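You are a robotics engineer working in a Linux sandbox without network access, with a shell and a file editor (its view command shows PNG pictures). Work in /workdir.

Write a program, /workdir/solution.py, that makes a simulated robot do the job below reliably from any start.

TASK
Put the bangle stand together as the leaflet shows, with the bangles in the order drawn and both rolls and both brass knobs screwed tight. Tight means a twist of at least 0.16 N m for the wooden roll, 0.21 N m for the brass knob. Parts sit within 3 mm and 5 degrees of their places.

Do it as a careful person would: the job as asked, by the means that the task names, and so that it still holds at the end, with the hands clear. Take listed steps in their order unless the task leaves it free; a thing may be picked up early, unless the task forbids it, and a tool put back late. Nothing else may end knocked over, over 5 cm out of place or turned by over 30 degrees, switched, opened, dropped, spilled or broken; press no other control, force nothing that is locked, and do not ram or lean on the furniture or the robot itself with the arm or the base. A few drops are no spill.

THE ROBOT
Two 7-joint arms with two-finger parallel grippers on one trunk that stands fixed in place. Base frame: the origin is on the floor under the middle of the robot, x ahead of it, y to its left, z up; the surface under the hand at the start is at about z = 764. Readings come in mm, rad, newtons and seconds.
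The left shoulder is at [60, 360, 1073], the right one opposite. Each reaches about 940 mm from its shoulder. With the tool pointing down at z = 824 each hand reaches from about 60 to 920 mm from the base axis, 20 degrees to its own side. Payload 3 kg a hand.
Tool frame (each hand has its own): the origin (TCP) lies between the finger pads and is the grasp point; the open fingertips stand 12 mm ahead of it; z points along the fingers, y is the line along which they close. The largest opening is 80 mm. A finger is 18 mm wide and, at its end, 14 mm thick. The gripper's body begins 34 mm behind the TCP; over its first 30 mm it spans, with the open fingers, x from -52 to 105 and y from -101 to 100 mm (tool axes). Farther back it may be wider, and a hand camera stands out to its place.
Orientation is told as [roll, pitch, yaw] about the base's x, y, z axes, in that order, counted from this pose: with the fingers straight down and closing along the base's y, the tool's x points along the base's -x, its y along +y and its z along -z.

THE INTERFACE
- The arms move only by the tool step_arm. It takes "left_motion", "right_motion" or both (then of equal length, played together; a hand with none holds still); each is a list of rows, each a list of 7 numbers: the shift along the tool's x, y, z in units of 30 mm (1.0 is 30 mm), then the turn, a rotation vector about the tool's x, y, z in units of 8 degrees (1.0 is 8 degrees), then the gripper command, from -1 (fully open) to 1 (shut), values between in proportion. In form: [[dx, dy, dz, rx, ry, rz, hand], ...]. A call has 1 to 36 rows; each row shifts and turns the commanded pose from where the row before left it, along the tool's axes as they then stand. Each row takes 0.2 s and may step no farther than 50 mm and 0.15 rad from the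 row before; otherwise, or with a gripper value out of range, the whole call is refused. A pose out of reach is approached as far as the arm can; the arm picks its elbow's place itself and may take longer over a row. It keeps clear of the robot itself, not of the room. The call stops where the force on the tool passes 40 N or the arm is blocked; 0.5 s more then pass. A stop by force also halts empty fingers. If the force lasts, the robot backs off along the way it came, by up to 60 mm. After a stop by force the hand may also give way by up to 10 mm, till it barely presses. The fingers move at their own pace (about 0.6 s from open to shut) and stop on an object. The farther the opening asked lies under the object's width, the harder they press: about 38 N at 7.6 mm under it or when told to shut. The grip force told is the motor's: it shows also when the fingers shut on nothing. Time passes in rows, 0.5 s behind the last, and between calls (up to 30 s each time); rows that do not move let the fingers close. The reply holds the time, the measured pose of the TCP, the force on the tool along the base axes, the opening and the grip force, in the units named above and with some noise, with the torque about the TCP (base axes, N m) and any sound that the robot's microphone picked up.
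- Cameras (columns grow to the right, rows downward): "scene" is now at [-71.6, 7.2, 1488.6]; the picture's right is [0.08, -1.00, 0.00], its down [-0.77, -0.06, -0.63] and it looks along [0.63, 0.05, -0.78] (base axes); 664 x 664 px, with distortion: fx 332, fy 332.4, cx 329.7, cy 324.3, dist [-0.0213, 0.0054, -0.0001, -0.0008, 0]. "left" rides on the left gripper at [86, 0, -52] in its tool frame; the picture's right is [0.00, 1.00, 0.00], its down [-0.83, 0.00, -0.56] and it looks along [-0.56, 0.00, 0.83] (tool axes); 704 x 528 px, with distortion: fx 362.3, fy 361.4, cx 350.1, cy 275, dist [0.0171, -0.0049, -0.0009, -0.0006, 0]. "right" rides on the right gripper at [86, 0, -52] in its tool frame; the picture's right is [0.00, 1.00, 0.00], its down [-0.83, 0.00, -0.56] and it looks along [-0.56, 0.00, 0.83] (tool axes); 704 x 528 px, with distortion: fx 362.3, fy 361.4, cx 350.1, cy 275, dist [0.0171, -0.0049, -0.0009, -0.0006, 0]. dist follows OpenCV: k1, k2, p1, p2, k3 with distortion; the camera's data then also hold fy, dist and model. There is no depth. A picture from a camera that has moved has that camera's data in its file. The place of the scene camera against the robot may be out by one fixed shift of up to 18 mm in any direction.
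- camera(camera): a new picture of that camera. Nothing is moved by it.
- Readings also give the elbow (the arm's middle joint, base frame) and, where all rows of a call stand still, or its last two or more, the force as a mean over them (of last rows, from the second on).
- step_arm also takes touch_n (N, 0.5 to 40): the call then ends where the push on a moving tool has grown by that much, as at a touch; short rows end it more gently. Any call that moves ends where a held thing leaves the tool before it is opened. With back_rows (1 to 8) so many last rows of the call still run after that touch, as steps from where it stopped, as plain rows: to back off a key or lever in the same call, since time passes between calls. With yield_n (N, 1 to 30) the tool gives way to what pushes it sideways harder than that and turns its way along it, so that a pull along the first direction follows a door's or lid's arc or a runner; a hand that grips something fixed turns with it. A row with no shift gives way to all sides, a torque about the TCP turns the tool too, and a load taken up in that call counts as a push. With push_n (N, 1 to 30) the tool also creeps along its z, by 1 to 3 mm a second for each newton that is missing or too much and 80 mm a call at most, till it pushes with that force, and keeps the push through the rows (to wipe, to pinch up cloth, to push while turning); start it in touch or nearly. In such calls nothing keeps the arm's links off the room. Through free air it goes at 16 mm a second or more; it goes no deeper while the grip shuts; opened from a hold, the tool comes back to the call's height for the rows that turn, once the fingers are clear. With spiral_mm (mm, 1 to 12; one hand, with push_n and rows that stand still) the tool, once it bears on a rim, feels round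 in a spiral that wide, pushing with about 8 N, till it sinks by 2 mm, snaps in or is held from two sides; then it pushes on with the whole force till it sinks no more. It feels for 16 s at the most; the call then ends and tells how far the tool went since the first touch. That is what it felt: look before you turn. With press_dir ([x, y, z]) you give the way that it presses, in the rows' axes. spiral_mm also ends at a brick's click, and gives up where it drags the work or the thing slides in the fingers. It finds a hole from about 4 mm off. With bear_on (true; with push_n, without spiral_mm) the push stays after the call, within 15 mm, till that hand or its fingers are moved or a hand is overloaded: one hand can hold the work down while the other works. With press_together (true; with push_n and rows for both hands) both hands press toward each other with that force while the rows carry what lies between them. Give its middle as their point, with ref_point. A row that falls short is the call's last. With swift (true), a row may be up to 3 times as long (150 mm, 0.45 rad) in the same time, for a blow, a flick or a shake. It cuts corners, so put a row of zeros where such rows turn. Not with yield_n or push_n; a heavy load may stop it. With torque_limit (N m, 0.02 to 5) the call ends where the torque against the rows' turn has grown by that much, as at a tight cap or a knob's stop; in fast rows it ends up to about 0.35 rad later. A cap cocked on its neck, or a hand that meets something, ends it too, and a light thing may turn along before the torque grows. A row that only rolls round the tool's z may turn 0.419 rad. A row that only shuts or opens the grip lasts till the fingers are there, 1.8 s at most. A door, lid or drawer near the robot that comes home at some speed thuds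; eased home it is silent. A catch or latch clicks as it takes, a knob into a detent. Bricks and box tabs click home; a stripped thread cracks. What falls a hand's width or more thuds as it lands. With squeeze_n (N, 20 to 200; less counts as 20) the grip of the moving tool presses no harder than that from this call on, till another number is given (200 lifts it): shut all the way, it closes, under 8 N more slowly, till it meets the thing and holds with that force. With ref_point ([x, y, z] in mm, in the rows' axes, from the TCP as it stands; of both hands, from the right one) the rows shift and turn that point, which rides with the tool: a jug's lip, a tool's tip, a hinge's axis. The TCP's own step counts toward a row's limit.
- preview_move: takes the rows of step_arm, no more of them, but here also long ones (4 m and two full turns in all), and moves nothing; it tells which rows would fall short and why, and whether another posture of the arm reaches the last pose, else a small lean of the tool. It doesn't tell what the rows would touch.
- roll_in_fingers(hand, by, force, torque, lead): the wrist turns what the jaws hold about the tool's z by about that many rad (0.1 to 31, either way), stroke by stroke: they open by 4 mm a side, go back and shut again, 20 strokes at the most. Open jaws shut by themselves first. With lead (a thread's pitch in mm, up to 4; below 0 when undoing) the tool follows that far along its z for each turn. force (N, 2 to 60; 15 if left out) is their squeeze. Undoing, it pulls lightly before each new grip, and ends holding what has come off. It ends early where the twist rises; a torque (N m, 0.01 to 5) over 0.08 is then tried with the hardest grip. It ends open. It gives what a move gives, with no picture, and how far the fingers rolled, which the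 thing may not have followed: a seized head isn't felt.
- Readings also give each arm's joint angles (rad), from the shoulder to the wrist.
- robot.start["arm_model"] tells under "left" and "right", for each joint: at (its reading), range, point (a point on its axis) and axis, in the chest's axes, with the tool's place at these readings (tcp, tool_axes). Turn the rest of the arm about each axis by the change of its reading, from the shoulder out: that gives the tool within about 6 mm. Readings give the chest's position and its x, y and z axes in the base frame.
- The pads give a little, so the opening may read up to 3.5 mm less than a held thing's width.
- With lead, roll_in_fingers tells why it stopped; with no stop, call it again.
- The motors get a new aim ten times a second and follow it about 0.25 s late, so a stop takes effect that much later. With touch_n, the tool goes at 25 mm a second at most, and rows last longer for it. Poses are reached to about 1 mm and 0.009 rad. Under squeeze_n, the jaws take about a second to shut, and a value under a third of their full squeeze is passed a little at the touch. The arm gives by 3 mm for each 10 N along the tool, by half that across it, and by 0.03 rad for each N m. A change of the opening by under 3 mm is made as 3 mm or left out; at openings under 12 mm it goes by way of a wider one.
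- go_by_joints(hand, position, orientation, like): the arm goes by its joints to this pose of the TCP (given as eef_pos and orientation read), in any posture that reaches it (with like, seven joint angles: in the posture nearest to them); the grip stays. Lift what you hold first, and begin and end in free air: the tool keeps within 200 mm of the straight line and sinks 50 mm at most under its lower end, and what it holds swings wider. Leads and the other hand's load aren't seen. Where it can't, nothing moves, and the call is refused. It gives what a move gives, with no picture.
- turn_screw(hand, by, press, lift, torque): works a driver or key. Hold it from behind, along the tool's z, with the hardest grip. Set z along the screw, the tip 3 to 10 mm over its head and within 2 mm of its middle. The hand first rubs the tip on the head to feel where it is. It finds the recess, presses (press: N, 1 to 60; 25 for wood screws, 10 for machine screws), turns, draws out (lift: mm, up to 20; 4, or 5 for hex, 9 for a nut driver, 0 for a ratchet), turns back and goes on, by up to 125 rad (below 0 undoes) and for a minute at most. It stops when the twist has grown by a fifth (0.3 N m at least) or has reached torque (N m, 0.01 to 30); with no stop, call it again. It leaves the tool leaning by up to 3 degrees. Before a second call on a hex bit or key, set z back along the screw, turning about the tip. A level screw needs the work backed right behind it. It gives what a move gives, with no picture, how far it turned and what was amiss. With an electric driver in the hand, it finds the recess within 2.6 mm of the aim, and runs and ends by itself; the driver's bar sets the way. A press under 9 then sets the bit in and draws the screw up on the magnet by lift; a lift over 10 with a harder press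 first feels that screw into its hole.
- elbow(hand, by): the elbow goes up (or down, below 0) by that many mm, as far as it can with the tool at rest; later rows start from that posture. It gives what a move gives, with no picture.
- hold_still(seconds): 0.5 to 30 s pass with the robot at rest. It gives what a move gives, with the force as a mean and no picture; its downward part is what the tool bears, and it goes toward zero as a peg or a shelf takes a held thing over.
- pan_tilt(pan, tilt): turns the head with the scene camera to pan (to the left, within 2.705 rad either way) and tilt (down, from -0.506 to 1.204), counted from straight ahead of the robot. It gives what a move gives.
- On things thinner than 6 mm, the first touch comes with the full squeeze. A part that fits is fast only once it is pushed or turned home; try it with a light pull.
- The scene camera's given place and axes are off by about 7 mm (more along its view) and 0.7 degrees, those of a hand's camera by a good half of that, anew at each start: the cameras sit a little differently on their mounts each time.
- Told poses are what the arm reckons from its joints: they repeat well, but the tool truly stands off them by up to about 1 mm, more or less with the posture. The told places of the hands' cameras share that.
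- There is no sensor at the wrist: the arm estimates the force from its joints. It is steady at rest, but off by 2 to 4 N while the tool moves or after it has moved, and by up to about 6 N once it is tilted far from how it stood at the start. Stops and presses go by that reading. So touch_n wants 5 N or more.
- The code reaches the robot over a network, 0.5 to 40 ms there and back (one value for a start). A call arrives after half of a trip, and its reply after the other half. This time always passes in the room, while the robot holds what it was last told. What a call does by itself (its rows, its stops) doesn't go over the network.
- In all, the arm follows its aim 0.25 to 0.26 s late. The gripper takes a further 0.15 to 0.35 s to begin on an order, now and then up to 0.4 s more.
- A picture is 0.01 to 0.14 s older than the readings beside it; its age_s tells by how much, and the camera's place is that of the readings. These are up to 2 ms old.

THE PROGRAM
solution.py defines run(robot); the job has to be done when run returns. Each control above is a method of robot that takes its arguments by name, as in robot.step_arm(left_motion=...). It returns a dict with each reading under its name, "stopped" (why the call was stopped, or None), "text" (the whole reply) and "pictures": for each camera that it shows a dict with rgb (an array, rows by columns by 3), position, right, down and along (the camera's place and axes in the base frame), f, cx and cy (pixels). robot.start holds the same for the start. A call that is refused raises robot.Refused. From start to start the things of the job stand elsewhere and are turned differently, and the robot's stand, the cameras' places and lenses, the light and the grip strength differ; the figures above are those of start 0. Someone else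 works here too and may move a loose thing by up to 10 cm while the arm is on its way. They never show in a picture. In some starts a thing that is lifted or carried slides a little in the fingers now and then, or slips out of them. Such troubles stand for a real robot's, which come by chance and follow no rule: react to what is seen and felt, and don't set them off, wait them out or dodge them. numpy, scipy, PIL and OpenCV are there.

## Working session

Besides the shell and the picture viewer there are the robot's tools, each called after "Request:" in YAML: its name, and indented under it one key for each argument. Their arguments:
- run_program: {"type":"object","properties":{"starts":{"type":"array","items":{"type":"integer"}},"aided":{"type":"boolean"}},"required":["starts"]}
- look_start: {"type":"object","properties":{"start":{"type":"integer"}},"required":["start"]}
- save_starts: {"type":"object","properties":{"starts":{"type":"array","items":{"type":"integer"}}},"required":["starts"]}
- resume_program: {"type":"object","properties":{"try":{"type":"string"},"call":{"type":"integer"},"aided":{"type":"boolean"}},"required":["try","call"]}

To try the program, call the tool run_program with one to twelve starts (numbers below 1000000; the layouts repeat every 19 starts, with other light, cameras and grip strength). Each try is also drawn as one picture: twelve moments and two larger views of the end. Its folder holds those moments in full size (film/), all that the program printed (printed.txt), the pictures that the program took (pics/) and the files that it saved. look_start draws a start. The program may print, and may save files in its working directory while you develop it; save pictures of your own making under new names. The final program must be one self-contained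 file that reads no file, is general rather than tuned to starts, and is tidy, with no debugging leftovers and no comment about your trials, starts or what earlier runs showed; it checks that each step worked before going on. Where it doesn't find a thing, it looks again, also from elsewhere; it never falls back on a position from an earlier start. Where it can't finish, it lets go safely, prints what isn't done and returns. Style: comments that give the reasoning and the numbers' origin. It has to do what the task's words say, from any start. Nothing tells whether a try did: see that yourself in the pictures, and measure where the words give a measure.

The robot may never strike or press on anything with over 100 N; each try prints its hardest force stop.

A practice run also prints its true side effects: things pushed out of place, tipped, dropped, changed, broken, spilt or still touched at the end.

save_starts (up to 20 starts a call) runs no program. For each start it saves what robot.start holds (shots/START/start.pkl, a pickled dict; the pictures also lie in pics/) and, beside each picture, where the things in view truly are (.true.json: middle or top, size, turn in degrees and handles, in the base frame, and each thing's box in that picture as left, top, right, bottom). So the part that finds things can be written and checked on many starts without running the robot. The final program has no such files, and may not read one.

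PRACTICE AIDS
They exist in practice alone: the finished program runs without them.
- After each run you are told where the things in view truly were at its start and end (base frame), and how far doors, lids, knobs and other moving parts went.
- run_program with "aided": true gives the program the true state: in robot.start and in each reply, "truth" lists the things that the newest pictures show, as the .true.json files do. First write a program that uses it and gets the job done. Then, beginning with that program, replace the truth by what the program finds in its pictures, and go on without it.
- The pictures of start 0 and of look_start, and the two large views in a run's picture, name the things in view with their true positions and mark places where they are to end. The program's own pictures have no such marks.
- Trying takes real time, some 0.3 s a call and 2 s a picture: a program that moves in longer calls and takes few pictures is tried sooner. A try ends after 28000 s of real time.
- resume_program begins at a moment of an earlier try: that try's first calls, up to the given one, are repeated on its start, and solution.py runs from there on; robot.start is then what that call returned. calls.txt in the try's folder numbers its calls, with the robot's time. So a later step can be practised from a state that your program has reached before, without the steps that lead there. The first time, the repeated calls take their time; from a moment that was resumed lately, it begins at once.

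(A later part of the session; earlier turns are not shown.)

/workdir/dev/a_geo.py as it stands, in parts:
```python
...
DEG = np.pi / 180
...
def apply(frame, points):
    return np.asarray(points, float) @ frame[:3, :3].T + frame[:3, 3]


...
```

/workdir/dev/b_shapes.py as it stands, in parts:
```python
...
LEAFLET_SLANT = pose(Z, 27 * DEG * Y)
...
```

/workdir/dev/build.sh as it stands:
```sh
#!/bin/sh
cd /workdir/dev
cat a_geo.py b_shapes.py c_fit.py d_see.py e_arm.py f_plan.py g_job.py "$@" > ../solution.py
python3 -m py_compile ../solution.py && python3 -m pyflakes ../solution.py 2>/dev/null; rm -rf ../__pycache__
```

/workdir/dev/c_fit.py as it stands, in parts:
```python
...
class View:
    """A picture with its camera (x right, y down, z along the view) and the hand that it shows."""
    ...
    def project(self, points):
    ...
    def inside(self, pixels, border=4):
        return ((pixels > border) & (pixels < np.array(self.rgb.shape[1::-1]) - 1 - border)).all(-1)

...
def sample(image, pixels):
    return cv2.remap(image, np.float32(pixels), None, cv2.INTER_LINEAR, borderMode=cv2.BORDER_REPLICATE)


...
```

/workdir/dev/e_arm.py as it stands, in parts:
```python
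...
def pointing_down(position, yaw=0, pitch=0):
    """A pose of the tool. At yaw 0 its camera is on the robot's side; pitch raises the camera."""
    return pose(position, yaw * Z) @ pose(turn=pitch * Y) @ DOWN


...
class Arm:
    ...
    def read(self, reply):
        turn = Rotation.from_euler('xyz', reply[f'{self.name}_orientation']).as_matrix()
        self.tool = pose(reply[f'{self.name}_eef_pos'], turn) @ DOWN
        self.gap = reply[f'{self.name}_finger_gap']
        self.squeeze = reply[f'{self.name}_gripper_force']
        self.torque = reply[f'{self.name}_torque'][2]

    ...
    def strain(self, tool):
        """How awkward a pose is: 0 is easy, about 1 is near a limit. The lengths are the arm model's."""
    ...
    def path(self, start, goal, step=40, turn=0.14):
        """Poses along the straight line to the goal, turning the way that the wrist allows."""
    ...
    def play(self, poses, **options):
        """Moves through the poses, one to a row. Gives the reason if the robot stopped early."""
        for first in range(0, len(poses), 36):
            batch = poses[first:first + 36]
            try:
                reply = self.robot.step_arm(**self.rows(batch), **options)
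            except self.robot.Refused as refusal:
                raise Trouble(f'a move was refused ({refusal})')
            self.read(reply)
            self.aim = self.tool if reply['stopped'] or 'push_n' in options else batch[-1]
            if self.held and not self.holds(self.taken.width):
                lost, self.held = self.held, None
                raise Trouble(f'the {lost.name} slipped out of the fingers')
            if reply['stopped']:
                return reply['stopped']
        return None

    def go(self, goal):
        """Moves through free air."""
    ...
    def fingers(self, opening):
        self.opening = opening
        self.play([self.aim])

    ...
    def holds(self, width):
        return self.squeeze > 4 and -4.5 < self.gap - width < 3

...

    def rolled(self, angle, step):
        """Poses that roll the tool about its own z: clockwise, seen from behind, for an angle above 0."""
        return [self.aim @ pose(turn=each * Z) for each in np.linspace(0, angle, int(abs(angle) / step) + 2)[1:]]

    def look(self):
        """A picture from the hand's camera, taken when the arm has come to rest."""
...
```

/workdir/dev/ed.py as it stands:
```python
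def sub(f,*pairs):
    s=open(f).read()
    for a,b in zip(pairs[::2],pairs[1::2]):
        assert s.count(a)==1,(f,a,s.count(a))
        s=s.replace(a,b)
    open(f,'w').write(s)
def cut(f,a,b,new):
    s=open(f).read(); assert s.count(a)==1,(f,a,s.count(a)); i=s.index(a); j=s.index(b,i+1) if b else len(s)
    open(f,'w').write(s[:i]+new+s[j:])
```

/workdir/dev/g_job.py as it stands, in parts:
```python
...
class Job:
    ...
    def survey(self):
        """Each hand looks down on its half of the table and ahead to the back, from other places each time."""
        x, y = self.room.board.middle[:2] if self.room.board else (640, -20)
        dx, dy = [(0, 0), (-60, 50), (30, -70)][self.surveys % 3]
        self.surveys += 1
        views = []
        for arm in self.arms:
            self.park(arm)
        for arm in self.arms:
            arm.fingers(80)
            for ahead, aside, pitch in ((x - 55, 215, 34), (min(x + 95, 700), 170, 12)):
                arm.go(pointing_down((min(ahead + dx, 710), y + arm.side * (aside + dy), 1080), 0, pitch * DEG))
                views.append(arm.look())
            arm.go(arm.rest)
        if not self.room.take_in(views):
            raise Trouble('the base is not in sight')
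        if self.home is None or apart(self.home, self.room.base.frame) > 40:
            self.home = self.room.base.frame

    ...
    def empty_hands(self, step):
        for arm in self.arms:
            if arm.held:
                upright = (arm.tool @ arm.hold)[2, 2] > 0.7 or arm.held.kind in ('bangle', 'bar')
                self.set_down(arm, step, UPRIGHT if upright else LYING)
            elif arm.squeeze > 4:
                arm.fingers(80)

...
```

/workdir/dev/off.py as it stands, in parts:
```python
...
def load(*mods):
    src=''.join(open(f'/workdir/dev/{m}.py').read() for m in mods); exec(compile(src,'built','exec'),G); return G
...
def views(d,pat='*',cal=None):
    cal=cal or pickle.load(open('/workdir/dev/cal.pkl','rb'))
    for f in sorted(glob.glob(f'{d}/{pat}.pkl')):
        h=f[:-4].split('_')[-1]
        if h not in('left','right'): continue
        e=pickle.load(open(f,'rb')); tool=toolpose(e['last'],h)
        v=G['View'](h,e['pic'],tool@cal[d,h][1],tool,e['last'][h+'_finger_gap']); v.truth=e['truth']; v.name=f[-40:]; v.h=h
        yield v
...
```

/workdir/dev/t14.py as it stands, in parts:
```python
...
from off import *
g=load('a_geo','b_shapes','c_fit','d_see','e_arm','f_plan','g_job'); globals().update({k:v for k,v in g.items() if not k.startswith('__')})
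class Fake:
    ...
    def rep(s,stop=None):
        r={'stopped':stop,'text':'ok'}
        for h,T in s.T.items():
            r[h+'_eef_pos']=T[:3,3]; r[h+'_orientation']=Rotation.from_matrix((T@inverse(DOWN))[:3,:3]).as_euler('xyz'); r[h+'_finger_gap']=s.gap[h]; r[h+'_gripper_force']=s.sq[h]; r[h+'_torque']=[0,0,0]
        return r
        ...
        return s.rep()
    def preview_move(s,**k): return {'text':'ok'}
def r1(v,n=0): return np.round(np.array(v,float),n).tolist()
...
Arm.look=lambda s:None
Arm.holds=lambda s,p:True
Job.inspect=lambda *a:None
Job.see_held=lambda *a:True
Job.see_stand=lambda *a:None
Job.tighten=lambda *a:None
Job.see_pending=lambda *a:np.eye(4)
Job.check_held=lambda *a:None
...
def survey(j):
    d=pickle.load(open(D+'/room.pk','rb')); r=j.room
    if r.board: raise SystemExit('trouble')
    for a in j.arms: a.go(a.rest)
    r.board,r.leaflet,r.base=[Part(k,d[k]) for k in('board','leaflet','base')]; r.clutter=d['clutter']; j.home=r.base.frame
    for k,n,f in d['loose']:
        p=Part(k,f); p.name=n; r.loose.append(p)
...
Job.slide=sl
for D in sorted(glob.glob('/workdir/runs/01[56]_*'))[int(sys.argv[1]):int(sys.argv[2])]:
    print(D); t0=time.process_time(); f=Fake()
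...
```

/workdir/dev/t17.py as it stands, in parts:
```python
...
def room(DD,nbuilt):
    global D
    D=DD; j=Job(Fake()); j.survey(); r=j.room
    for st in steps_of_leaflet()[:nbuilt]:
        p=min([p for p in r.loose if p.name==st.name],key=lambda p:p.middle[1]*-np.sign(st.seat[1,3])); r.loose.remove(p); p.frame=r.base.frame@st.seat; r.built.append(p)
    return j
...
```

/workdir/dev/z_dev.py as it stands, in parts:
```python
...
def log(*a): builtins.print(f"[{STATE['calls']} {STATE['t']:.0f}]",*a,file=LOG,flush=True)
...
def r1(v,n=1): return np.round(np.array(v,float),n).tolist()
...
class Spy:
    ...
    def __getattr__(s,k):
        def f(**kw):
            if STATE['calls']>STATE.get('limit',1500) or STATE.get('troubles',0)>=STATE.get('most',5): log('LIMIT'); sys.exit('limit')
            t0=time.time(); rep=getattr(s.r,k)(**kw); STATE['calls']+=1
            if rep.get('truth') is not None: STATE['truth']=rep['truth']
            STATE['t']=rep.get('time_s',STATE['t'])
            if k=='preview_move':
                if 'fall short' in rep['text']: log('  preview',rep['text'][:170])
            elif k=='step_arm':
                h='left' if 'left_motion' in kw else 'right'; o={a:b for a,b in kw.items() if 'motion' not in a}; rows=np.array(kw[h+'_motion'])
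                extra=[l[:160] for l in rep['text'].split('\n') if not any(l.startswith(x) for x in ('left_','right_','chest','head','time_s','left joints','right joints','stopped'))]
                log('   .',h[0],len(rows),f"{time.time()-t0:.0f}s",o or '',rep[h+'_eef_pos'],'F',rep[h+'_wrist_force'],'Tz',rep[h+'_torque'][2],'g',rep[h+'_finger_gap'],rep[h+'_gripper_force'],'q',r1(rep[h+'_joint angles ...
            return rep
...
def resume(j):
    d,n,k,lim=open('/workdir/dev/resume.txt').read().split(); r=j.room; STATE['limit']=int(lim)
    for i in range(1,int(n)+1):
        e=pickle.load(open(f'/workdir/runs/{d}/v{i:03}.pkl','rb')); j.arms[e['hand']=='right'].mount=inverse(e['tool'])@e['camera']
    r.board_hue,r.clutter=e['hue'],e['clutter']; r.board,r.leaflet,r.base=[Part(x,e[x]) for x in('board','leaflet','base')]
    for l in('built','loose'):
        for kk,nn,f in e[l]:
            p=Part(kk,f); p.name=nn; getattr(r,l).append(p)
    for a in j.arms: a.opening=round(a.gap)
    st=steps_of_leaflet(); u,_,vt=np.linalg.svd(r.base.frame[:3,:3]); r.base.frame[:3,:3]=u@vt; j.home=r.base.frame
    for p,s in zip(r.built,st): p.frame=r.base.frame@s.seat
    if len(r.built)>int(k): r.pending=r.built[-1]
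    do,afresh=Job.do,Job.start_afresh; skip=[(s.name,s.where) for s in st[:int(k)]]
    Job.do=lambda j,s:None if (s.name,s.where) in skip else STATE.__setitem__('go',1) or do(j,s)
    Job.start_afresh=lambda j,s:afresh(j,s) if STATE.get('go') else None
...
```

```bash
cd /workdir/dev && export OMP_NUM_THREADS=1 OPENBLAS_NUM_THREADS=1 && cat > /tmp/e2.py <<'EOF'
import sys; sys.path.insert(0,'/workdir/dev')
from ed import *
sub('e_arm.py','''            if self.held and not self.holds(self.taken.width):
                lost, self.held = self.held, None
''','''            # The squeeze drops for a moment when a part slides; only empty fingers get to the opening asked.
            if self.held and self.gap < self.opening + 2:
                lost, self.held = self.held, None
''','''    def rolled(self, angle, step):''','''    def raise_elbow(self):
        """Over many moves the elbow drifts to the side, until the shoulder's joints run out of range."""
        try:
            self.read(self.robot.elbow(hand=self.name, by=200))
        except self.robot.Refused:
            return
        self.aim = self.tool

    def rolled(self, angle, step):''')
sub('g_job.py','''            arm.fingers(80)
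            for ahead, aside, pitch in ((x - 55, 215, 34), (min(x + 95, 700), 170, 12)):
                arm.go(pointing_down((min(ahead + dx, 710), y + arm.side * (aside + dy), 1080), 0, pitch * DEG))
                views.append(arm.look())
''','''            arm.fingers(80)
            arm.raise_elbow()
            for ahead, aside, pitch in ((x - 55, 215, 34), (min(x + 95, 700), 170, 12)):
                tools = [pointing_down((ahead + dx - back, y + arm.side * (aside + dy), 1080), 0, pitch * DEG)
                         for back in range(0, 250, 10)]
                arm.go(min(tools, key=lambda tool: max(arm.strain(tool), 0.6)))
                views.append(arm.look())
''')
sub('z_dev.py','''            elif k=='step_arm':''','''            elif k=='elbow': log('   elbow',kw['hand'],rep[kw['hand']+'_eef_pos'],rep[kw['hand']+'_elbow'],r1(rep[kw['hand']+'_joint angles']),rep['stopped'],rep['text'][-200:].replace('\\n','|'))
            elif k=='step_arm':''')
EOF
python3 /tmp/e2.py; grep -n "holds\|\.opening" g_job.py e_arm.py f_plan.py | cut -c1-170
```

```text
g_job.py:231:            if arm.opening != grip.opening:
g_job.py:232:                arm.fingers(grip.opening)
g_job.py:263:            arm.fingers(grip.opening)
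g_job.py:453:        The hand presses the stand onto the board, where friction holds it up to about 0.55 N m.
e_arm.py:34:        self.aim, self.opening = self.tool, 80
e_arm.py:90:            np.r_[step[:3, 3] / 30, rotation_vector(step) / (8 * DEG), 1 - self.opening / 40].round(6).tolist()
e_arm.py:112:            if self.held and self.gap < self.opening + 2:
e_arm.py:150:        self.opening = opening
e_arm.py:156:    def holds(self, width):
e_arm.py:162:        if not self.holds(width):
e_arm.py:164:        return self.holds(width)
f_plan.py:120:        return cheapest(options, lambda option: self.crowding(option[1].tool, option[1].opening, self.part.frame))
f_plan.py:204:        boxes = hand_boxes(arm.opening if hold is None else arm.taken.width)
```

```bash
cd /workdir/dev && export OMP_NUM_THREADS=1 OPENBLAS_NUM_THREADS=1 && cat > /tmp/e3.py <<'EOF'
import sys; sys.path.insert(0,'/workdir/dev')
from ed import *
sub('g_job.py','''            elif arm.squeeze > 4:
                arm.fingers(80)''','''            elif arm.gap > arm.opening + 2:
                arm.fingers(80)''')
sub('z_dev.py',"STATE.get('most',5)","STATE.get('most',9)")
sub('t14.py',"    def preview_move","    def elbow(s,**k): return s.rep()\n    def preview_move")
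sub('t14.py',"Arm.holds=lambda s,p:True","Arm.holds=lambda s,p:True\n_rd=Arm.read\ndef rd(s,r):\n    _rd(s,r)\n    if getattr(s,'held',None): s.gap=s.taken.width\nArm.read=rd")
EOF
python3 /tmp/e3.py; python3 t14.py 1 2 | tail -2; ./build.sh z_dev.py
```

```text
  take knob [655.0, -231.0, 784.0] L0 r[655.0, -231.0, 788.0] sw[-0.0, -0.0] roll-1.0 st0.0 (39, 28) cpu21
calls 256 rows 1419 cpu 23
```

Request:
run_program:
  starts: [224,217,218,227]
  aided: true

```text
start 224: the program ran to its end; ended at 1539 s after 1104 calls; force stops 0; side effects: none; picture: runs/019_start224/film.png
truly, at the start (base frame, mm): bangle stand base middle [545.0, -30.0, 789.0], turned -90.0 degrees; top bar middle [714.0, -76.0, 779.0], turned 92.0 degrees; red bangle middle [560.0, -210.0, 780.0], turned -90.0 degrees; yellow bangle middle [470.0, 245.0, 780.0], turned -90.0 degrees; green bangle middle [425.0, -195.0, 780.0], turned -111.0 degrees; blue bangle middle [560.0, 150.0, 780.0], turned -90.0 degrees; white bangle middle [329.0, -191.0, 771.0], turned 102.0 degrees; purple bangle middle [565.0, 245.0, 780.0], turned -90.0 degrees; wooden roll middle [637.0, 99.0, 794.0], turned 2.0 degrees; wooden roll middle [852.0, -216.0, 785.0], turned -172.0 degrees; brass knob middle [655.0, 220.0, 783.0], turned -90.0 degrees; brass knob middle [655.0, -280.0, 783.0], turned -90.0 degrees; bangle stand kit board middle [580.0, -30.0, 768.0], turned -90.0 degrees; rubber mallet middle [660.0, -500.0, 793.0], turned 6.0 degrees; right tool box catch middle [638.0, -677.0, 896.0], turned to 0.0 degrees (shut 0.0, open 100.0)
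truly, at the end (base frame, mm): bangle stand base middle [549.0, -28.0, 789.0], turned -90.0 degrees; top bar middle [548.0, -28.0, 865.0], turned 90.0 degrees; red bangle middle [548.0, 30.0, 800.0], turned -122.0 degrees; yellow bangle middle [548.0, 29.0, 814.0], turned -175.0 degrees; green bangle middle [549.0, 29.0, 828.0], turned -100.0 degrees; blue bangle middle [549.0, -86.0, 800.0], turned -45.0 degrees; white bangle middle [549.0, -86.0, 814.0], turned 55.0 degrees; purple bangle middle [549.0, -86.0, 828.0], turned 177.0 degrees; wooden roll middle [549.0, 30.0, 838.0], turned 49.0 degrees; wooden roll middle [549.0, -86.0, 838.0], turned 175.0 degrees; brass knob middle [549.0, 30.0, 882.0], turned -41.0 degrees; brass knob middle [549.0, -86.0, 882.0], turned 106.0 degrees; yellow t-shirt middle [377.0, -677.0, 775.0], its own corners (two of the hem, then the upper outer ends) [[486.0, -650.0, 777.0], [485.0, -725.0, 772.0], [406.0, -744.0, 773.0], [406.0, -614.0, 775.0]], the middle of its top edge [488.0, -673.0, 773.0], 29% lying open
truly, parts that move: right tool box catch turns from 0 (shut) to 100 (open) degrees: 0 at the start, 0 to 0 on the way, 0 at the end
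The left roll took a twist of 0.30 N m.
Trying again, as the roll slipped out of the fingers.
Trying again, as the roll slipped out of the fingers.
The right roll took a twist of 0.48 N m.
Trying again, as the yellow bangle slipped out of the fingers.
The left knob took a twist of 0.44 N m.
The right knob took a twist of 0.43 N m.

start 217: the program ran to its end; ended at 1673 s after 1233 calls; force stops 0; side effects: none; picture: runs/019_start217/film.png
truly, at the start (base frame, mm): bangle stand base middle [695.0, -80.0, 789.0], turned -90.0 degrees; top bar middle [866.0, -82.0, 779.0], turned 75.0 degrees; red bangle middle [710.0, -260.0, 780.0], turned -90.0 degrees; yellow bangle middle [620.0, 195.0, 780.0], turned -90.0 degrees; green bangle middle [542.0, -370.0, 777.0], turned 1.0 degrees; blue bangle middle [710.0, 100.0, 780.0], turned -90.0 degrees; white bangle middle [505.0, -282.0, 771.0], turned 94.0 degrees; purple bangle middle [715.0, 195.0, 780.0], turned -90.0 degrees; wooden roll middle [805.0, 104.0, 794.0], turned -149.0 degrees; wooden roll middle [872.0, -222.0, 794.0], turned -161.0 degrees; brass knob middle [805.0, 170.0, 783.0], turned -90.0 degrees; brass knob middle [805.0, -330.0, 783.0], turned -90.0 degrees; bangle stand kit board middle [730.0, -80.0, 768.0], turned -90.0 degrees
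truly, at the end (base frame, mm): bangle stand base middle [697.0, -85.0, 789.0], turned -93.0 degrees; top bar middle [696.0, -85.0, 865.0], turned 86.0 degrees; red bangle middle [701.0, -27.0, 800.0], turned -62.0 degrees; yellow bangle middle [701.0, -27.0, 814.0], turned -166.0 degrees; green bangle middle [700.0, -26.0, 828.0], turned 79.0 degrees; blue bangle middle [694.0, -141.0, 800.0], turned -109.0 degrees; white bangle middle [694.0, -141.0, 814.0], turned 155.0 degrees; purple bangle middle [694.0, -141.0, 828.0], turned -132.0 degrees; wooden roll middle [700.0, -27.0, 838.0], turned -77.0 degrees; wooden roll middle [693.0, -142.0, 838.0], turned 120.0 degrees; brass knob middle [700.0, -27.0, 882.0], turned -51.0 degrees; brass knob middle [693.0, -142.0, 882.0], turned 90.0 degrees; yellow t-shirt middle [527.0, -727.0, 775.0], its own corners (two of the hem, then the upper outer ends) [[636.0, -700.0, 777.0], [635.0, -775.0, 772.0], [556.0, -794.0, 773.0], [556.0, -664.0, 775.0]], the middle of its top edge [638.0, -723.0, 773.0], 29% lying open
truly, parts that move: right tool box catch turns from 0 (shut) to 100 (open) degrees: 0 at the start, 0 to 0 on the way, 0 at the end
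Trying again, as the roll slipped out of the fingers.
The left roll took a twist of 0.35 N m.
The right roll took a twist of 0.30 N m.
The left knob took a twist of 0.31 N m.
The right knob took a twist of 0.34 N m.

start 218: the program ran to its end; ended at 1495 s after 1110 calls; force stops 0; side effects: none; picture: runs/019_start218/film.png
truly, at the start (base frame, mm): bangle stand base middle [645.0, 20.0, 789.0], turned -90.0 degrees; top bar middle [765.0, 20.0, 779.0], turned -90.0 degrees; red bangle middle [660.0, -160.0, 780.0], turned -90.0 degrees; yellow bangle middle [570.0, 295.0, 780.0], turned -90.0 degrees; green bangle middle [439.0, -153.0, 771.0], turned -161.0 degrees; blue bangle middle [660.0, 200.0, 780.0], turned -90.0 degrees; white bangle middle [505.0, -275.0, 779.0], turned -93.0 degrees; purple bangle middle [665.0, 295.0, 780.0], turned -90.0 degrees; wooden roll middle [826.0, 184.0, 794.0], turned 74.0 degrees; wooden roll middle [826.0, -21.0, 794.0], turned -106.0 degrees; brass knob middle [755.0, 270.0, 783.0], turned -90.0 degrees; brass knob middle [755.0, -230.0, 783.0], turned -90.0 degrees; bangle stand kit board middle [680.0, 20.0, 768.0], turned -90.0 degrees; bangle stand leaflet middle [970.0, 100.0, 897.0], turned -90.0 degrees
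truly, at the end (base frame, mm): bangle stand base middle [651.0, 23.0, 789.0], turned -92.0 degrees; top bar middle [652.0, 24.0, 865.0], turned -92.0 degrees; red bangle middle [653.0, 81.0, 800.0], turned -51.0 degrees; yellow bangle middle [653.0, 81.0, 814.0], turned -164.0 degrees; green bangle middle [653.0, 81.0, 828.0], turned 159.0 degrees; blue bangle middle [649.0, -34.0, 800.0], turned -121.0 degrees; white bangle middle [649.0, -33.0, 814.0], turned 13.0 degrees; purple bangle middle [649.0, -34.0, 828.0], turned 177.0 degrees; wooden roll middle [653.0, 81.0, 838.0], turned -119.0 degrees; wooden roll middle [649.0, -34.0, 838.0], turned 120.0 degrees; brass knob middle [653.0, 81.0, 882.0], turned 52.0 degrees; brass knob middle [649.0, -34.0, 882.0], turned 109.0 degrees; yellow t-shirt middle [476.0, -628.0, 775.0], its own corners (two of the hem, then the upper outer ends) [[586.0, -600.0, 777.0], [585.0, -675.0, 772.0], [506.0, -694.0, 773.0], [506.0, -564.0, 775.0]], the middle of its top edge [588.0, -623.0, 773.0], 29% lying open
truly, parts that move: right tool box catch turns from 0 (shut) to 100 (open) degrees: 0 at the start, 0 to 0 on the way, 0 at the end
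The left roll took a twist of 0.47 N m.
Trying again, as the roll slipped out of the fingers.
The right roll took a twist of 0.53 N m.
The left knob took a twist of 0.48 N m.
The right knob took a twist of 0.32 N m.

start 227: the program ran to its end; ended at 1443 s after 1054 calls; force stops 0; side effects: none; picture: runs/019_start227/film.png
truly, at the start (base frame, mm): bangle stand base middle [545.0, 20.0, 789.0], turned -90.0 degrees; top bar middle [696.0, -12.0, 779.0], turned 60.0 degrees; red bangle middle [560.0, -160.0, 780.0], turned -90.0 degrees; yellow bangle middle [470.0, 295.0, 780.0], turned -90.0 degrees; green bangle middle [500.0, -295.0, 780.0], turned 144.0 degrees; blue bangle middle [560.0, 200.0, 780.0], turned -90.0 degrees; white bangle middle [404.0, -294.0, 779.0], turned -24.0 degrees; purple bangle middle [565.0, 295.0, 780.0], turned -90.0 degrees; wooden roll middle [655.0, 185.0, 817.0], turned -90.0 degrees; wooden roll middle [718.0, -194.0, 794.0], turned -46.0 degrees; brass knob middle [655.0, 270.0, 783.0], turned -90.0 degrees; brass knob middle [655.0, -230.0, 783.0], turned -90.0 degrees; bangle stand kit board middle [580.0, 20.0, 768.0], turned -90.0 degrees; bangle stand leaflet middle [897.0, 130.0, 897.0], turned -84.0 degrees; rubber mallet middle [660.0, -450.0, 793.0], turned 6.0 degrees; blue cloth middle [800.0, 495.0, 776.0], its own corners [[755.0, 543.0, 767.0], [751.0, 534.0, 773.0], [735.0, 524.0, 773.0], [753.0, 542.0, 785.0]], 29% lying open
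truly, at the end (base frame, mm): bangle stand base middle [547.0, 19.0, 789.0], turned -92.0 degrees; top bar middle [546.0, 19.0, 865.0], turned 87.0 degrees; red bangle middle [548.0, 77.0, 800.0], turned -136.0 degrees; yellow bangle middle [549.0, 76.0, 814.0], turned -166.0 degrees; green bangle middle [550.0, 77.0, 828.0], turned -132.0 degrees; blue bangle middle [546.0, -39.0, 800.0], turned -100.0 degrees; white bangle middle [545.0, -39.0, 814.0], turned 112.0 degrees; purple bangle middle [545.0, -39.0, 828.0], turned -177.0 degrees; wooden roll middle [549.0, 77.0, 838.0], turned -38.0 degrees; wooden roll middle [545.0, -39.0, 838.0], turned -175.0 degrees; brass knob middle [549.0, 77.0, 882.0], turned -45.0 degrees; brass knob middle [545.0, -39.0, 882.0], turned 109.0 degrees; yellow t-shirt middle [376.0, -628.0, 775.0], its own corners (two of the hem, then the upper outer ends) [[486.0, -600.0, 777.0], [485.0, -675.0, 772.0], [406.0, -694.0, 773.0], [406.0, -564.0, 775.0]], the middle of its top edge [488.0, -623.0, 773.0], 29% lying open; right tool box catch middle [638.0, -627.0, 896.0], turned to 0.0 degrees (shut 0.0, open 100.0)
truly, parts that move: right tool box catch turns from 0 (shut) to 100 (open) degrees: 0 at the start, 0 to 0 on the way, 0 at the end
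The left roll took a twist of 0.27 N m.
Trying again, as the roll slipped out of the fingers.
The right roll took a twist of 0.35 N m.
Trying again, as the white bangle slipped out of the fingers.
The left knob took a twist of 0.45 N m.
The right knob took a twist of 0.38 N m.
```

```bash
cd /workdir/runs; for d in 019_*; do echo "== $d"; grep -E "PRINT Trying|SETDOWN| move | slide | direct .*\] [lr]\[" $d/log.txt | grep -vE "None None|direct .*(bangle|knob)" | cut -c1-150 | awk '{k=$3} k=="move"||k=="direct"||k=="slide"{last=$0; next} {if(last) print last; last=""; print}' | sed 's/SETDOWN.*roll-\?[0-9.]* / SETDOWN /'; done; grep -h " elbow " 019_start224/log.txt | cut -c1-170
```

```text
== 019_start217
[33 71]  move roll [800.0, 113.0, 793.0] lying l[801.1, 110.2, 793.3] sw[-13.0, -8.0] roll-0.13 (53, 42)
[41 88] PRINT Trying again, as the roll slipped out of the fingers.
[69 148]  move roll [591.0, 90.0, 795.0] upright r[590.3, 75.4, 794.6] sw[30.0, -2.0] roll0.50 (53, 42)
[84 169]   SETDOWN roll@[595.6, 84.6, 817.5] lean0.0 err[0.6, -1.4, 0.5] tilt0 yaw-140.0
[192 306]  move roll [869.0, -211.0, 794.0] lying r[860.5, -213.6, 809.9] sw[10.0, -28.0] roll-0.53 (77, 66)
[210 336]   SETDOWN roll@[595.0, -229.7, 794.0] lean90.0 err[3.0, 1.3, -0.0] tilt90 yaw15.0
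[218 344]  move roll [590.0, -219.0, 794.0] upright r[593.6, -233.8, 793.6] sw[29.0, 8.0] roll1.44 (53, 42)
[233 369]   SETDOWN roll@[595.0, -230.2, 817.5] lean0.0 err[0.0, 0.8, 0.5] tilt0 yaw-71.0
[364 539]  move blue bangle [711.0, 100.0, 779.0] upright l[710.8, 99.6, 787.5] sw[-0.0, 0.0] roll0.34 (70, 59)
[378 559]   SETDOWN blue bangle@[597.3, 85.2, 780.0] lean0.0 err[1.3, 1.2, 0.0] tilt0 yaw-164.0
[603 844]  move purple bangle [716.0, 195.0, 779.0] upright l[716.0, 194.9, 787.5] sw[-0.0, 0.0] roll1.06 (70, 59)
[619 869]   SETDOWN purple bangle@[595.4, -215.7, 780.0] lean0.0 err[-0.6, 1.3, 0.0] tilt0 yaw159.0
[662 913]  move bar [868.0, -81.0, 779.0] upright r[852.5, -138.6, 790.4] sw[29.0, -8.0] roll0.80 (43, 32)
[676 932]   SETDOWN bar@[868.4, -80.6, 779.0] lean0.0 err[1.4, 1.4, 0.0] tilt0 yaw75.0
[683 935]  move bar [868.0, -81.0, 779.0] upright r[853.3, -138.8, 790.4] sw[29.0, -8.0] roll0.80 (43, 32)
[699 957]   SETDOWN bar@[686.2, -289.1, 779.0] lean0.0 err[1.2, 1.9, 0.0] tilt0 yaw75.0
== 019_start218
[30 69]  move roll [822.0, 174.0, 793.0] lying l[817.8, 175.4, 810.0] sw[-6.0, -14.0] roll0.60 (77, 66)
[49 100]   SETDOWN roll@[464.2, 79.5, 785.0] lean90.0 err[-3.8, -3.5, -0.0] tilt90 yaw-136.0
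[57 107]  move roll [460.0, 92.0, 784.0] upright l[470.4, 81.1, 784.4] sw[32.0, 31.0] roll0.77 (53, 42)
[71 128]   SETDOWN roll@[464.0, 214.5, 808.5] lean0.0 err[-0.0, -0.5, -0.5] tilt0 yaw95.0
[177 269]  move roll [818.0, -7.0, 794.0] lying r[809.5, -6.0, 809.9] sw[-5.0, -30.0] roll1.39 (77, 66)
[195 304]   SETDOWN roll@[544.3, -174.6, 794.0] lean90.0 err[-0.7, -0.6, -0.0] tilt90 yaw15.0
[203 312]  move roll [549.0, -186.0, 793.0] upright r[545.1, -171.5, 793.4] sw[-44.0, -11.0] roll-0.26 (53, 42)
[218 334]   SETDOWN roll@[544.0, -129.1, 817.5] lean0.0 err[1.0, -0.1, 0.5] tilt0 yaw-64.0
[223 338]  direct roll [544.0, -130.0, 806.0] r[544.4, -129.8, 832.7] sw[-0.0, -0.0] roll0.61
[228 347] PRINT Trying again, as the roll slipped out of the fingers.
== 019_start224
[30 70]  move roll [625.0, 98.0, 793.0] upright l[639.8, 99.6, 793.3] sw[-3.0, 30.0] roll-2.15 (53, 42)
[45 94]   SETDOWN roll@[684.2, 105.8, 817.5] lean0.0 err[0.2, 0.8, 0.5] tilt0 yaw-120.0
[148 236]  move roll [850.0, -205.0, 785.0] lying r[856.6, -249.5, 784.5] sw[2.0, -15.0] roll0.80 (19.2, 8.2)
[157 257] PRINT Trying again, as the roll slipped out of the fingers.
[185 317]  move roll [530.0, -321.0, 793.0] upright r[533.0, -335.7, 793.5] sw[44.0, 10.0] roll-1.26 (53, 42)
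[199 340]   SETDOWN roll@[535.4, -329.4, 817.5] lean0.0 err[0.4, 0.6, 0.5] tilt0 yaw-23.0
[204 344]  direct roll [535.0, -331.0, 806.0] r[535.0, -330.7, 832.6] sw[0.0, 0.0] roll0.45
[208 353] PRINT Trying again, as the roll slipped out of the fingers.
[233 412]  direct roll [535.0, -330.0, 806.0] r[534.9, -329.6, 832.8] sw[0.0, -0.0] roll-0.86
[523 770] PRINT Trying again, as the yellow bangle slipped out of the fingers.
== 019_start227
[137 215]  move roll [702.0, -192.0, 794.0] upright r[721.6, -211.3, 793.9] sw[21.0, 21.0] roll1.89 (53, 42)
[141 226] PRINT Trying again, as the roll slipped out of the fingers.
[169 290]  move roll [705.0, -196.0, 794.0] upright r[716.1, -206.9, 794.1] sw[21.0, 22.0] roll1.88 (53, 42)
[185 315]   SETDOWN roll@[446.3, -144.8, 817.5] lean0.0 err[0.3, 1.2, 0.5] tilt0 yaw-7.0
[190 320]  direct roll [447.0, -146.0, 806.0] r[447.0, -145.7, 832.8] sw[0.0, -0.0] roll-1.02
[445 633] PRINT Trying again, as the white bangle slipped out of the fingers.
[6 8]    elbow left [329.6, 479.8, 1079.6] [-118.0, 316.9, 1342.9] [-0.3, -0.8, -0.1, 2.8, -0.1, 1.2, -0.3] None 7, -0.18, 1.229, -0.251]|right_elbow: [-129.0, -346.8, 13
[15 20]    elbow right [329.9, -479.6, 1079.7] [-110.2, -294.9, 1344.1] [-0.4, -0.8, -0.0, 2.8, -0.0, 1.2, -0.4] None ight hand out of reach, approached as far as the arm
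[160 263]    elbow left [330.2, 479.4, 1079.6] [-90.1, 254.9, 1343.1] [-0.6, -0.8, 0.1, 2.8, 0.1, 1.2, -0.5] None 166, 1.227, -0.578]|right_elbow: [-79.0, -234.2, 1339.9]
[169 272]    elbow right [329.4, -479.9, 1080.4] [-79.0, -234.2, 1339.9] [-0.6, -0.9, 0.2, 2.8, 0.2, 1.2, -0.6] None 9.9]|right hand out of reach, approached as far as th
[211 357]    elbow left [330.1, 480.2, 1079.9] [-89.9, 257.3, 1344.0] [-0.6, -0.8, 0.1, 2.8, 0.1, 1.2, -0.5] None 49, 2.752, 0.408, 1.307, -0.801]|right_elbow: [-26.0, -1
[220 370]    elbow right [330.2, -479.9, 1080.5] [-82.1, -241.9, 1342.1] [-0.6, -0.9, 0.2, 2.8, 0.1, 1.2, -0.5] None ght hand out of reach, approached as far as the arm c
[526 775]    elbow left [329.5, 480.3, 1080.2] [-91.9, 256.8, 1343.0] [-0.5, -0.8, 0.1, 2.8, 0.1, 1.2, -0.5] None 248, 1.239, -0.19]|right_elbow: [-134.9, -369.9, 1335.0]
[536 786]    elbow right [330.8, -480.0, 1080.0] [-128.1, -345.0, 1340.0] [-0.2, -0.9, -0.2, 2.8, -0.2, 1.2, -0.3] None 40.0]|right hand out of reach, approached as far a
```

```bash
cd /workdir/runs; sh() { awk -v a=$2 -v b=$3 '{n=substr($1,2)+0} n>=a && n<=b' $1/log.txt | sed 's/ q \[[^]]*\]//' | cut -c1-${4:-200}; }; echo 217; sh 019_start217 36 41 | grep -v "^.*fit1  0.[0-3]"; echo 224; sh 019_start224 151 157; echo 217bar; sh 019_start217 664 676 260; echo 217blue;  sh 019_start217 352 364 260 | grep -v fit1
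```

```text
217
[36 82]    . l 1 4s  [800.4, 110.5, 793.0] F [-0.2, 0.4, 1.8] Tz -0.08 g 41.2 30.6  
[37 83]    . l 2 5s  [800.3, 110.5, 828.1] F [-0.9, 0.5, -2.1] Tz 0.01 g 41.2 30.9  
[38 84]    . l 1 2s  [800.3, 110.5, 827.7] F [-0.8, 0.4, -2.2] Tz 0.02 g 41.2 30.9  
[39 84]   look 6 l[800.3, 110.5, 827.7] sw[-13.0, -8.0] roll-0.13
[39 84]     fit1  0.71 moved[0.5, -0.7, -0.8] 1.4deg roll@[805.1, 102.5, 826.9] lean91.4 err[0.1, -1.5, -2.1] tilt90 yaw-149.0 
[39 84]   held True tcp [0.5, 0.0, 35.1] tilt106.4
[41 88]    . l 7 7s  [594.3, 94.3, 824.4] F [1.0, -1.2, 1.8] Tz 0.14 g 30.1 0.2 stopped in row 7 (left hand): the held thing left the tool; the commanded pose is now the measured one 
[41 88] PRINT Trying again, as the roll slipped out of the fingers.
224
[151 248]    . r 1 2s  [856.8, -248.2, 783.7] F [0.4, 0.6, 0.1] Tz 0.03 g 6.4 30.8  
[152 249]    . r 2 2s  [856.5, -248.3, 819.4] F [-0.8, -1.5, -0.6] Tz -0.15 g 8.4 0.1  
[153 250]    . r 1 2s  [856.4, -248.3, 819.0] F [-1.1, -0.7, -0.9] Tz -0.12 g 6.2 30.8  
[154 250]   look 20 r[856.4, -248.3, 819.0] sw[2.0, -15.0] roll0.80
[154 250]     fit1  0.00 moved[-0.2, 0.2, 0.6] 1.4deg roll@[851.4, -215.0, 819.6] lean91.4 err[-6.6, 4.0, 23.6] tilt73 yaw178.0 
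[154 250]     fit1  0.00 moved[-0.7, 2.6, 1.3] 5.6deg roll@[850.9, -212.6, 820.4] lean95.5 err[-7.1, 6.4, 24.4] tilt73 yaw178.0 
[154 250]   held False tcp [0.0, -0.0, 78.0] tilt90.0
[156 254]    . r 2 3s  [856.1, -248.7, 865.9] F [-1.9, -1.0, 0.2] Tz -0.14 g 6.4 30.7  
[157 257]    . r 13 9s  [499.7, -347.0, 866.0] F [0.6, -1.2, 0.5] Tz 0.09 g 0.0 23.9 stopped in row 13 (right hand): the held thing left the tool; the commanded pose is now the measured one 
[157 257] PRINT Trying again, as the roll slipped out of the fingers.
217bar
[664 920]    . r 21 10s {'touch_n': 8} [852.9, -138.9, 790.0] F [-0.1, -1.1, 3.2] Tz -0.08 g 43.4 0.0  
[665 921]    . r 1 8s  [852.9, -139.0, 790.0] F [-0.8, -1.4, 5.2] Tz -0.1 g 31.6 31.1  
[666 922]    . r 2 6s  [852.7, -138.5, 823.4] F [2.4, -0.3, 0.9] Tz -0.05 g 31.6 30.9  
[667 923]    . r 1 2s  [852.2, -138.2, 826.1] F [2.2, -0.4, 0.7] Tz -0.05 g 31.6 31.2  
[668 923]    . r 1 2s  [852.1, -138.2, 825.9] F [2.2, -0.4, 0.7] Tz -0.05 g 31.6 31.5  
[669 923]   look 91 r[852.1, -138.2, 825.9] sw[29.0, -8.0] roll0.79
[669 923]     fit1  0.76 moved[-0.4, 0.1, 1.6] 0.5deg bar@[867.4, -80.2, 816.1] lean0.1 err[1.4, 0.8, 1.1] tilt0 yaw75.0 hd-14.6
[669 923]   held True tcp [-0.2, -60.0, 15.9] tilt30.0
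[670 925]    . r 1 7s  [852.5, -138.2, 821.7] F [1.9, -1.1, 0.9] Tz 0.0 g 31.6 31.1  
[671 926]    . r 1 3s  [852.3, -138.2, 821.3] F [1.9, -1.0, 0.8] Tz 0.01 g 31.6 30.9  
[672 926]   look 92 r[852.3, -138.2, 821.3] sw[29.0, -8.0] roll0.79
[672 926]     fit1  0.72 moved[-0.1, 0.4, -0.0] 0.1deg bar@[867.5, -79.8, 811.7] lean0.4 err[1.5, 1.2, 1.7] tilt1 yaw75.0 hd-14.4
[672 926]   held True tcp [-0.1, -60.3, 15.9] tilt30.0
[673 927]    . r 1 2s  [852.3, -138.2, 821.4] F [1.9, -1.0, 0.8] Tz 0.02 g 31.6 30.4  
[674 929]    . r 9 10s {'touch_n': 8} [853.2, -139.0, 790.2] F [0.9, -0.7, 6.0] Tz 0.07 g 31.6 31.3  
[675 931]    . r 1 9s  [853.2, -139.0, 790.3] F [1.6, -1.0, 2.1] Tz 0.08 g 42.6 0.1  
[676 932]    . r 2 2s  [853.1, -138.4, 871.3] F [0.8, -1.7, -0.1] Tz -0.16 g 42.6 0.0  
[676 932]  SETDOWN r[853.1, -138.4, 871.3] sw[29.0, -9.0] roll0.79 bar@[868.4, -80.6, 779.0] lean0.0 err[1.4, 1.4, 0.0] tilt0 yaw75.0
[676 932]  direct bar [868.0, -81.0, 779.0] None
217blue
[352 527]    . r 2 1s  [702.1, -18.4, 905.0] F [1.1, -1.3, 0.2] Tz -0.04 g 70.1 0.1  
[353 528]    . r 1 1s  [702.0, -18.3, 905.5] F [1.0, -1.6, 0.4] Tz -0.08 g 70.1 0.1  
[354 528]   look 46 r[702.0, -18.3, 905.5] sw[0.0, -0.0] roll0.04
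[354 528]   SEATED red bangle [0.6, 0.2, 0.0] true [0.0, 0.0]
[354 528]  ONSTAND red bangle [0.6, 0.2, 0.0] lean0.0 screwed25.20
[354 528] DONE base@[701.3, -77.9, 789.8] lean0.1 err[0.3, 0.1, 0.8] tilt0 yaw-91.0 | red bangle@[701.5, -19.9, 800.9] lean0.1 err[0.5, 0.1, 0.9] tilt0 yaw-60.0
[354 528] STEP blue bangle right real 1589
[354 528]  direct blue bangle [711.0, 100.0, 780.0] None
[355 533]    . r 14 8s  [331.0, -480.4, 1079.1] F [1.8, -1.3, 0.8] Tz -0.04 g 70.1 0.0  
[357 533]  move blue bangle [711.0, 100.0, 780.0] upright l[711.5, 99.9, 788.0] sw[0.0, -0.0] roll0.35 (70, 59)
[358 534]    . l 1 1s  [329.2, 479.9, 1079.0] F [-1.0, 0.3, 2.3] Tz -0.03 g 70.0 0.1  
[359 537]    . l 13 5s  [709.8, 100.8, 865.6] F [-1.0, 1.0, 0.5] Tz -0.01 g 70.0 0.0  
[360 538]    . l 1 1s  [712.1, 100.0, 867.8] F [0.5, 0.1, -0.9] Tz -0.02 g 70.0 0.1  
[361 539]    . l 1 1s  [712.1, 100.1, 867.8] F [0.5, 0.0, -0.8] Tz -0.05 g 70.0 0.1  
[362 539]   look 47 l[712.1, 100.1, 867.8] sw[-0.0, -0.0] roll0.35
[362 539]  direct blue bangle [711.0, 100.0, 779.0] None
[364 539]  move blue bangle [711.0, 100.0, 779.0] upright l[710.8, 99.6, 787.5] sw[-0.0, 0.0] roll0.34 (70, 59)
```

```bash
cd /workdir/dev && python3 -c "
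import pickle,cv2,numpy as np
ims=[pickle.load(open(f'/workdir/runs/019_start224/v{i:03}.pkl','rb'))['pic']['rgb'] for i in (19,20)]
cv2.imwrite('/workdir/v/m.png',np.hstack(ims)[:,:,::-1])"
```

```text
(no output)
```

View /workdir/v/m.png

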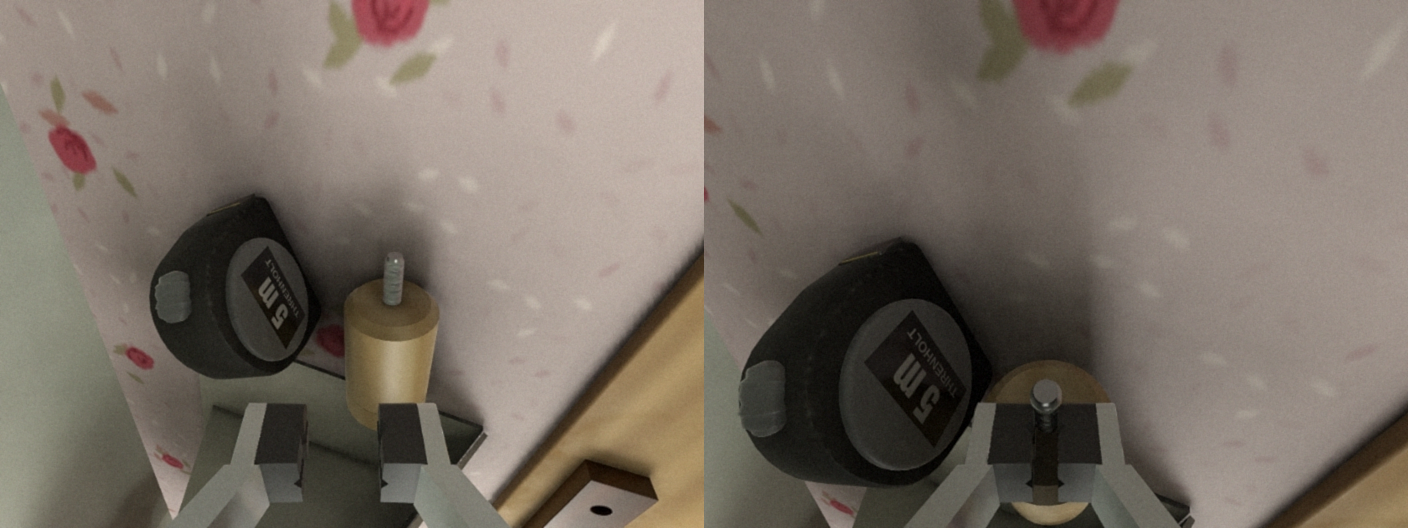

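```bash
cd /workdir/dev && export OMP_NUM_THREADS=1 && cat > /tmp/leaf.py <<'EOF'
import sys; sys.path.insert(0,'/workdir/dev')
from off import *
g=load('a_geo','b_shapes','c_fit','d_see'); globals().update({k:v for k,v in g.items() if not k.startswith('__')})
tiles=[]
ds=sorted(glob.glob('/workdir/runs/01[56]_*'))+['/workdir/runs/019_start224']
for D in ds:
    leaf=pickle.load(open(D+'/room.pk','rb'))['leaflet'] if os.path.exists(D+'/room.pk') else pickle.load(open(D+'/v005.pkl','rb'))['leaflet']
    best=None
    for i in (1,2,3,4):
        e=pickle.load(open(f'{D}/v{i:03}.pkl','rb')); v=View(e['hand'],e['pic'],e['camera'],e['tool'],e['gap'])
        yy,zz=np.meshgrid(np.linspace(210,-210,380),np.linspace(297,0,268))
        P=apply(leaf@LEAFLET_SLANT,np.dstack([0*yy,yy,zz])); px=v.project(P); ins=v.inside(px)
        s=ins.mean()*np.ptp(px[ins][:,0]) if ins.any() else 0
        if best is None or s>best[0]: best=(s,sample(np.float32(e['pic']['rgb']),px)*ins[...,None])
    t=best[1]; t=np.uint8(np.clip(t*235/np.percentile(t,90),0,255)); cv2.putText(t,D[-3:],(4,16),0,0.6,(255,0,0),2); tiles.append(t)
cv2.imwrite('/workdir/v/m.png',np.vstack([np.hstack(tiles[i:i+5]) for i in range(0,20,5)])[:,:,::-1])
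EOF
sed -i '1a import os' /tmp/leaf.py; python3 /tmp/leaf.py
```

```text
(no output)
```

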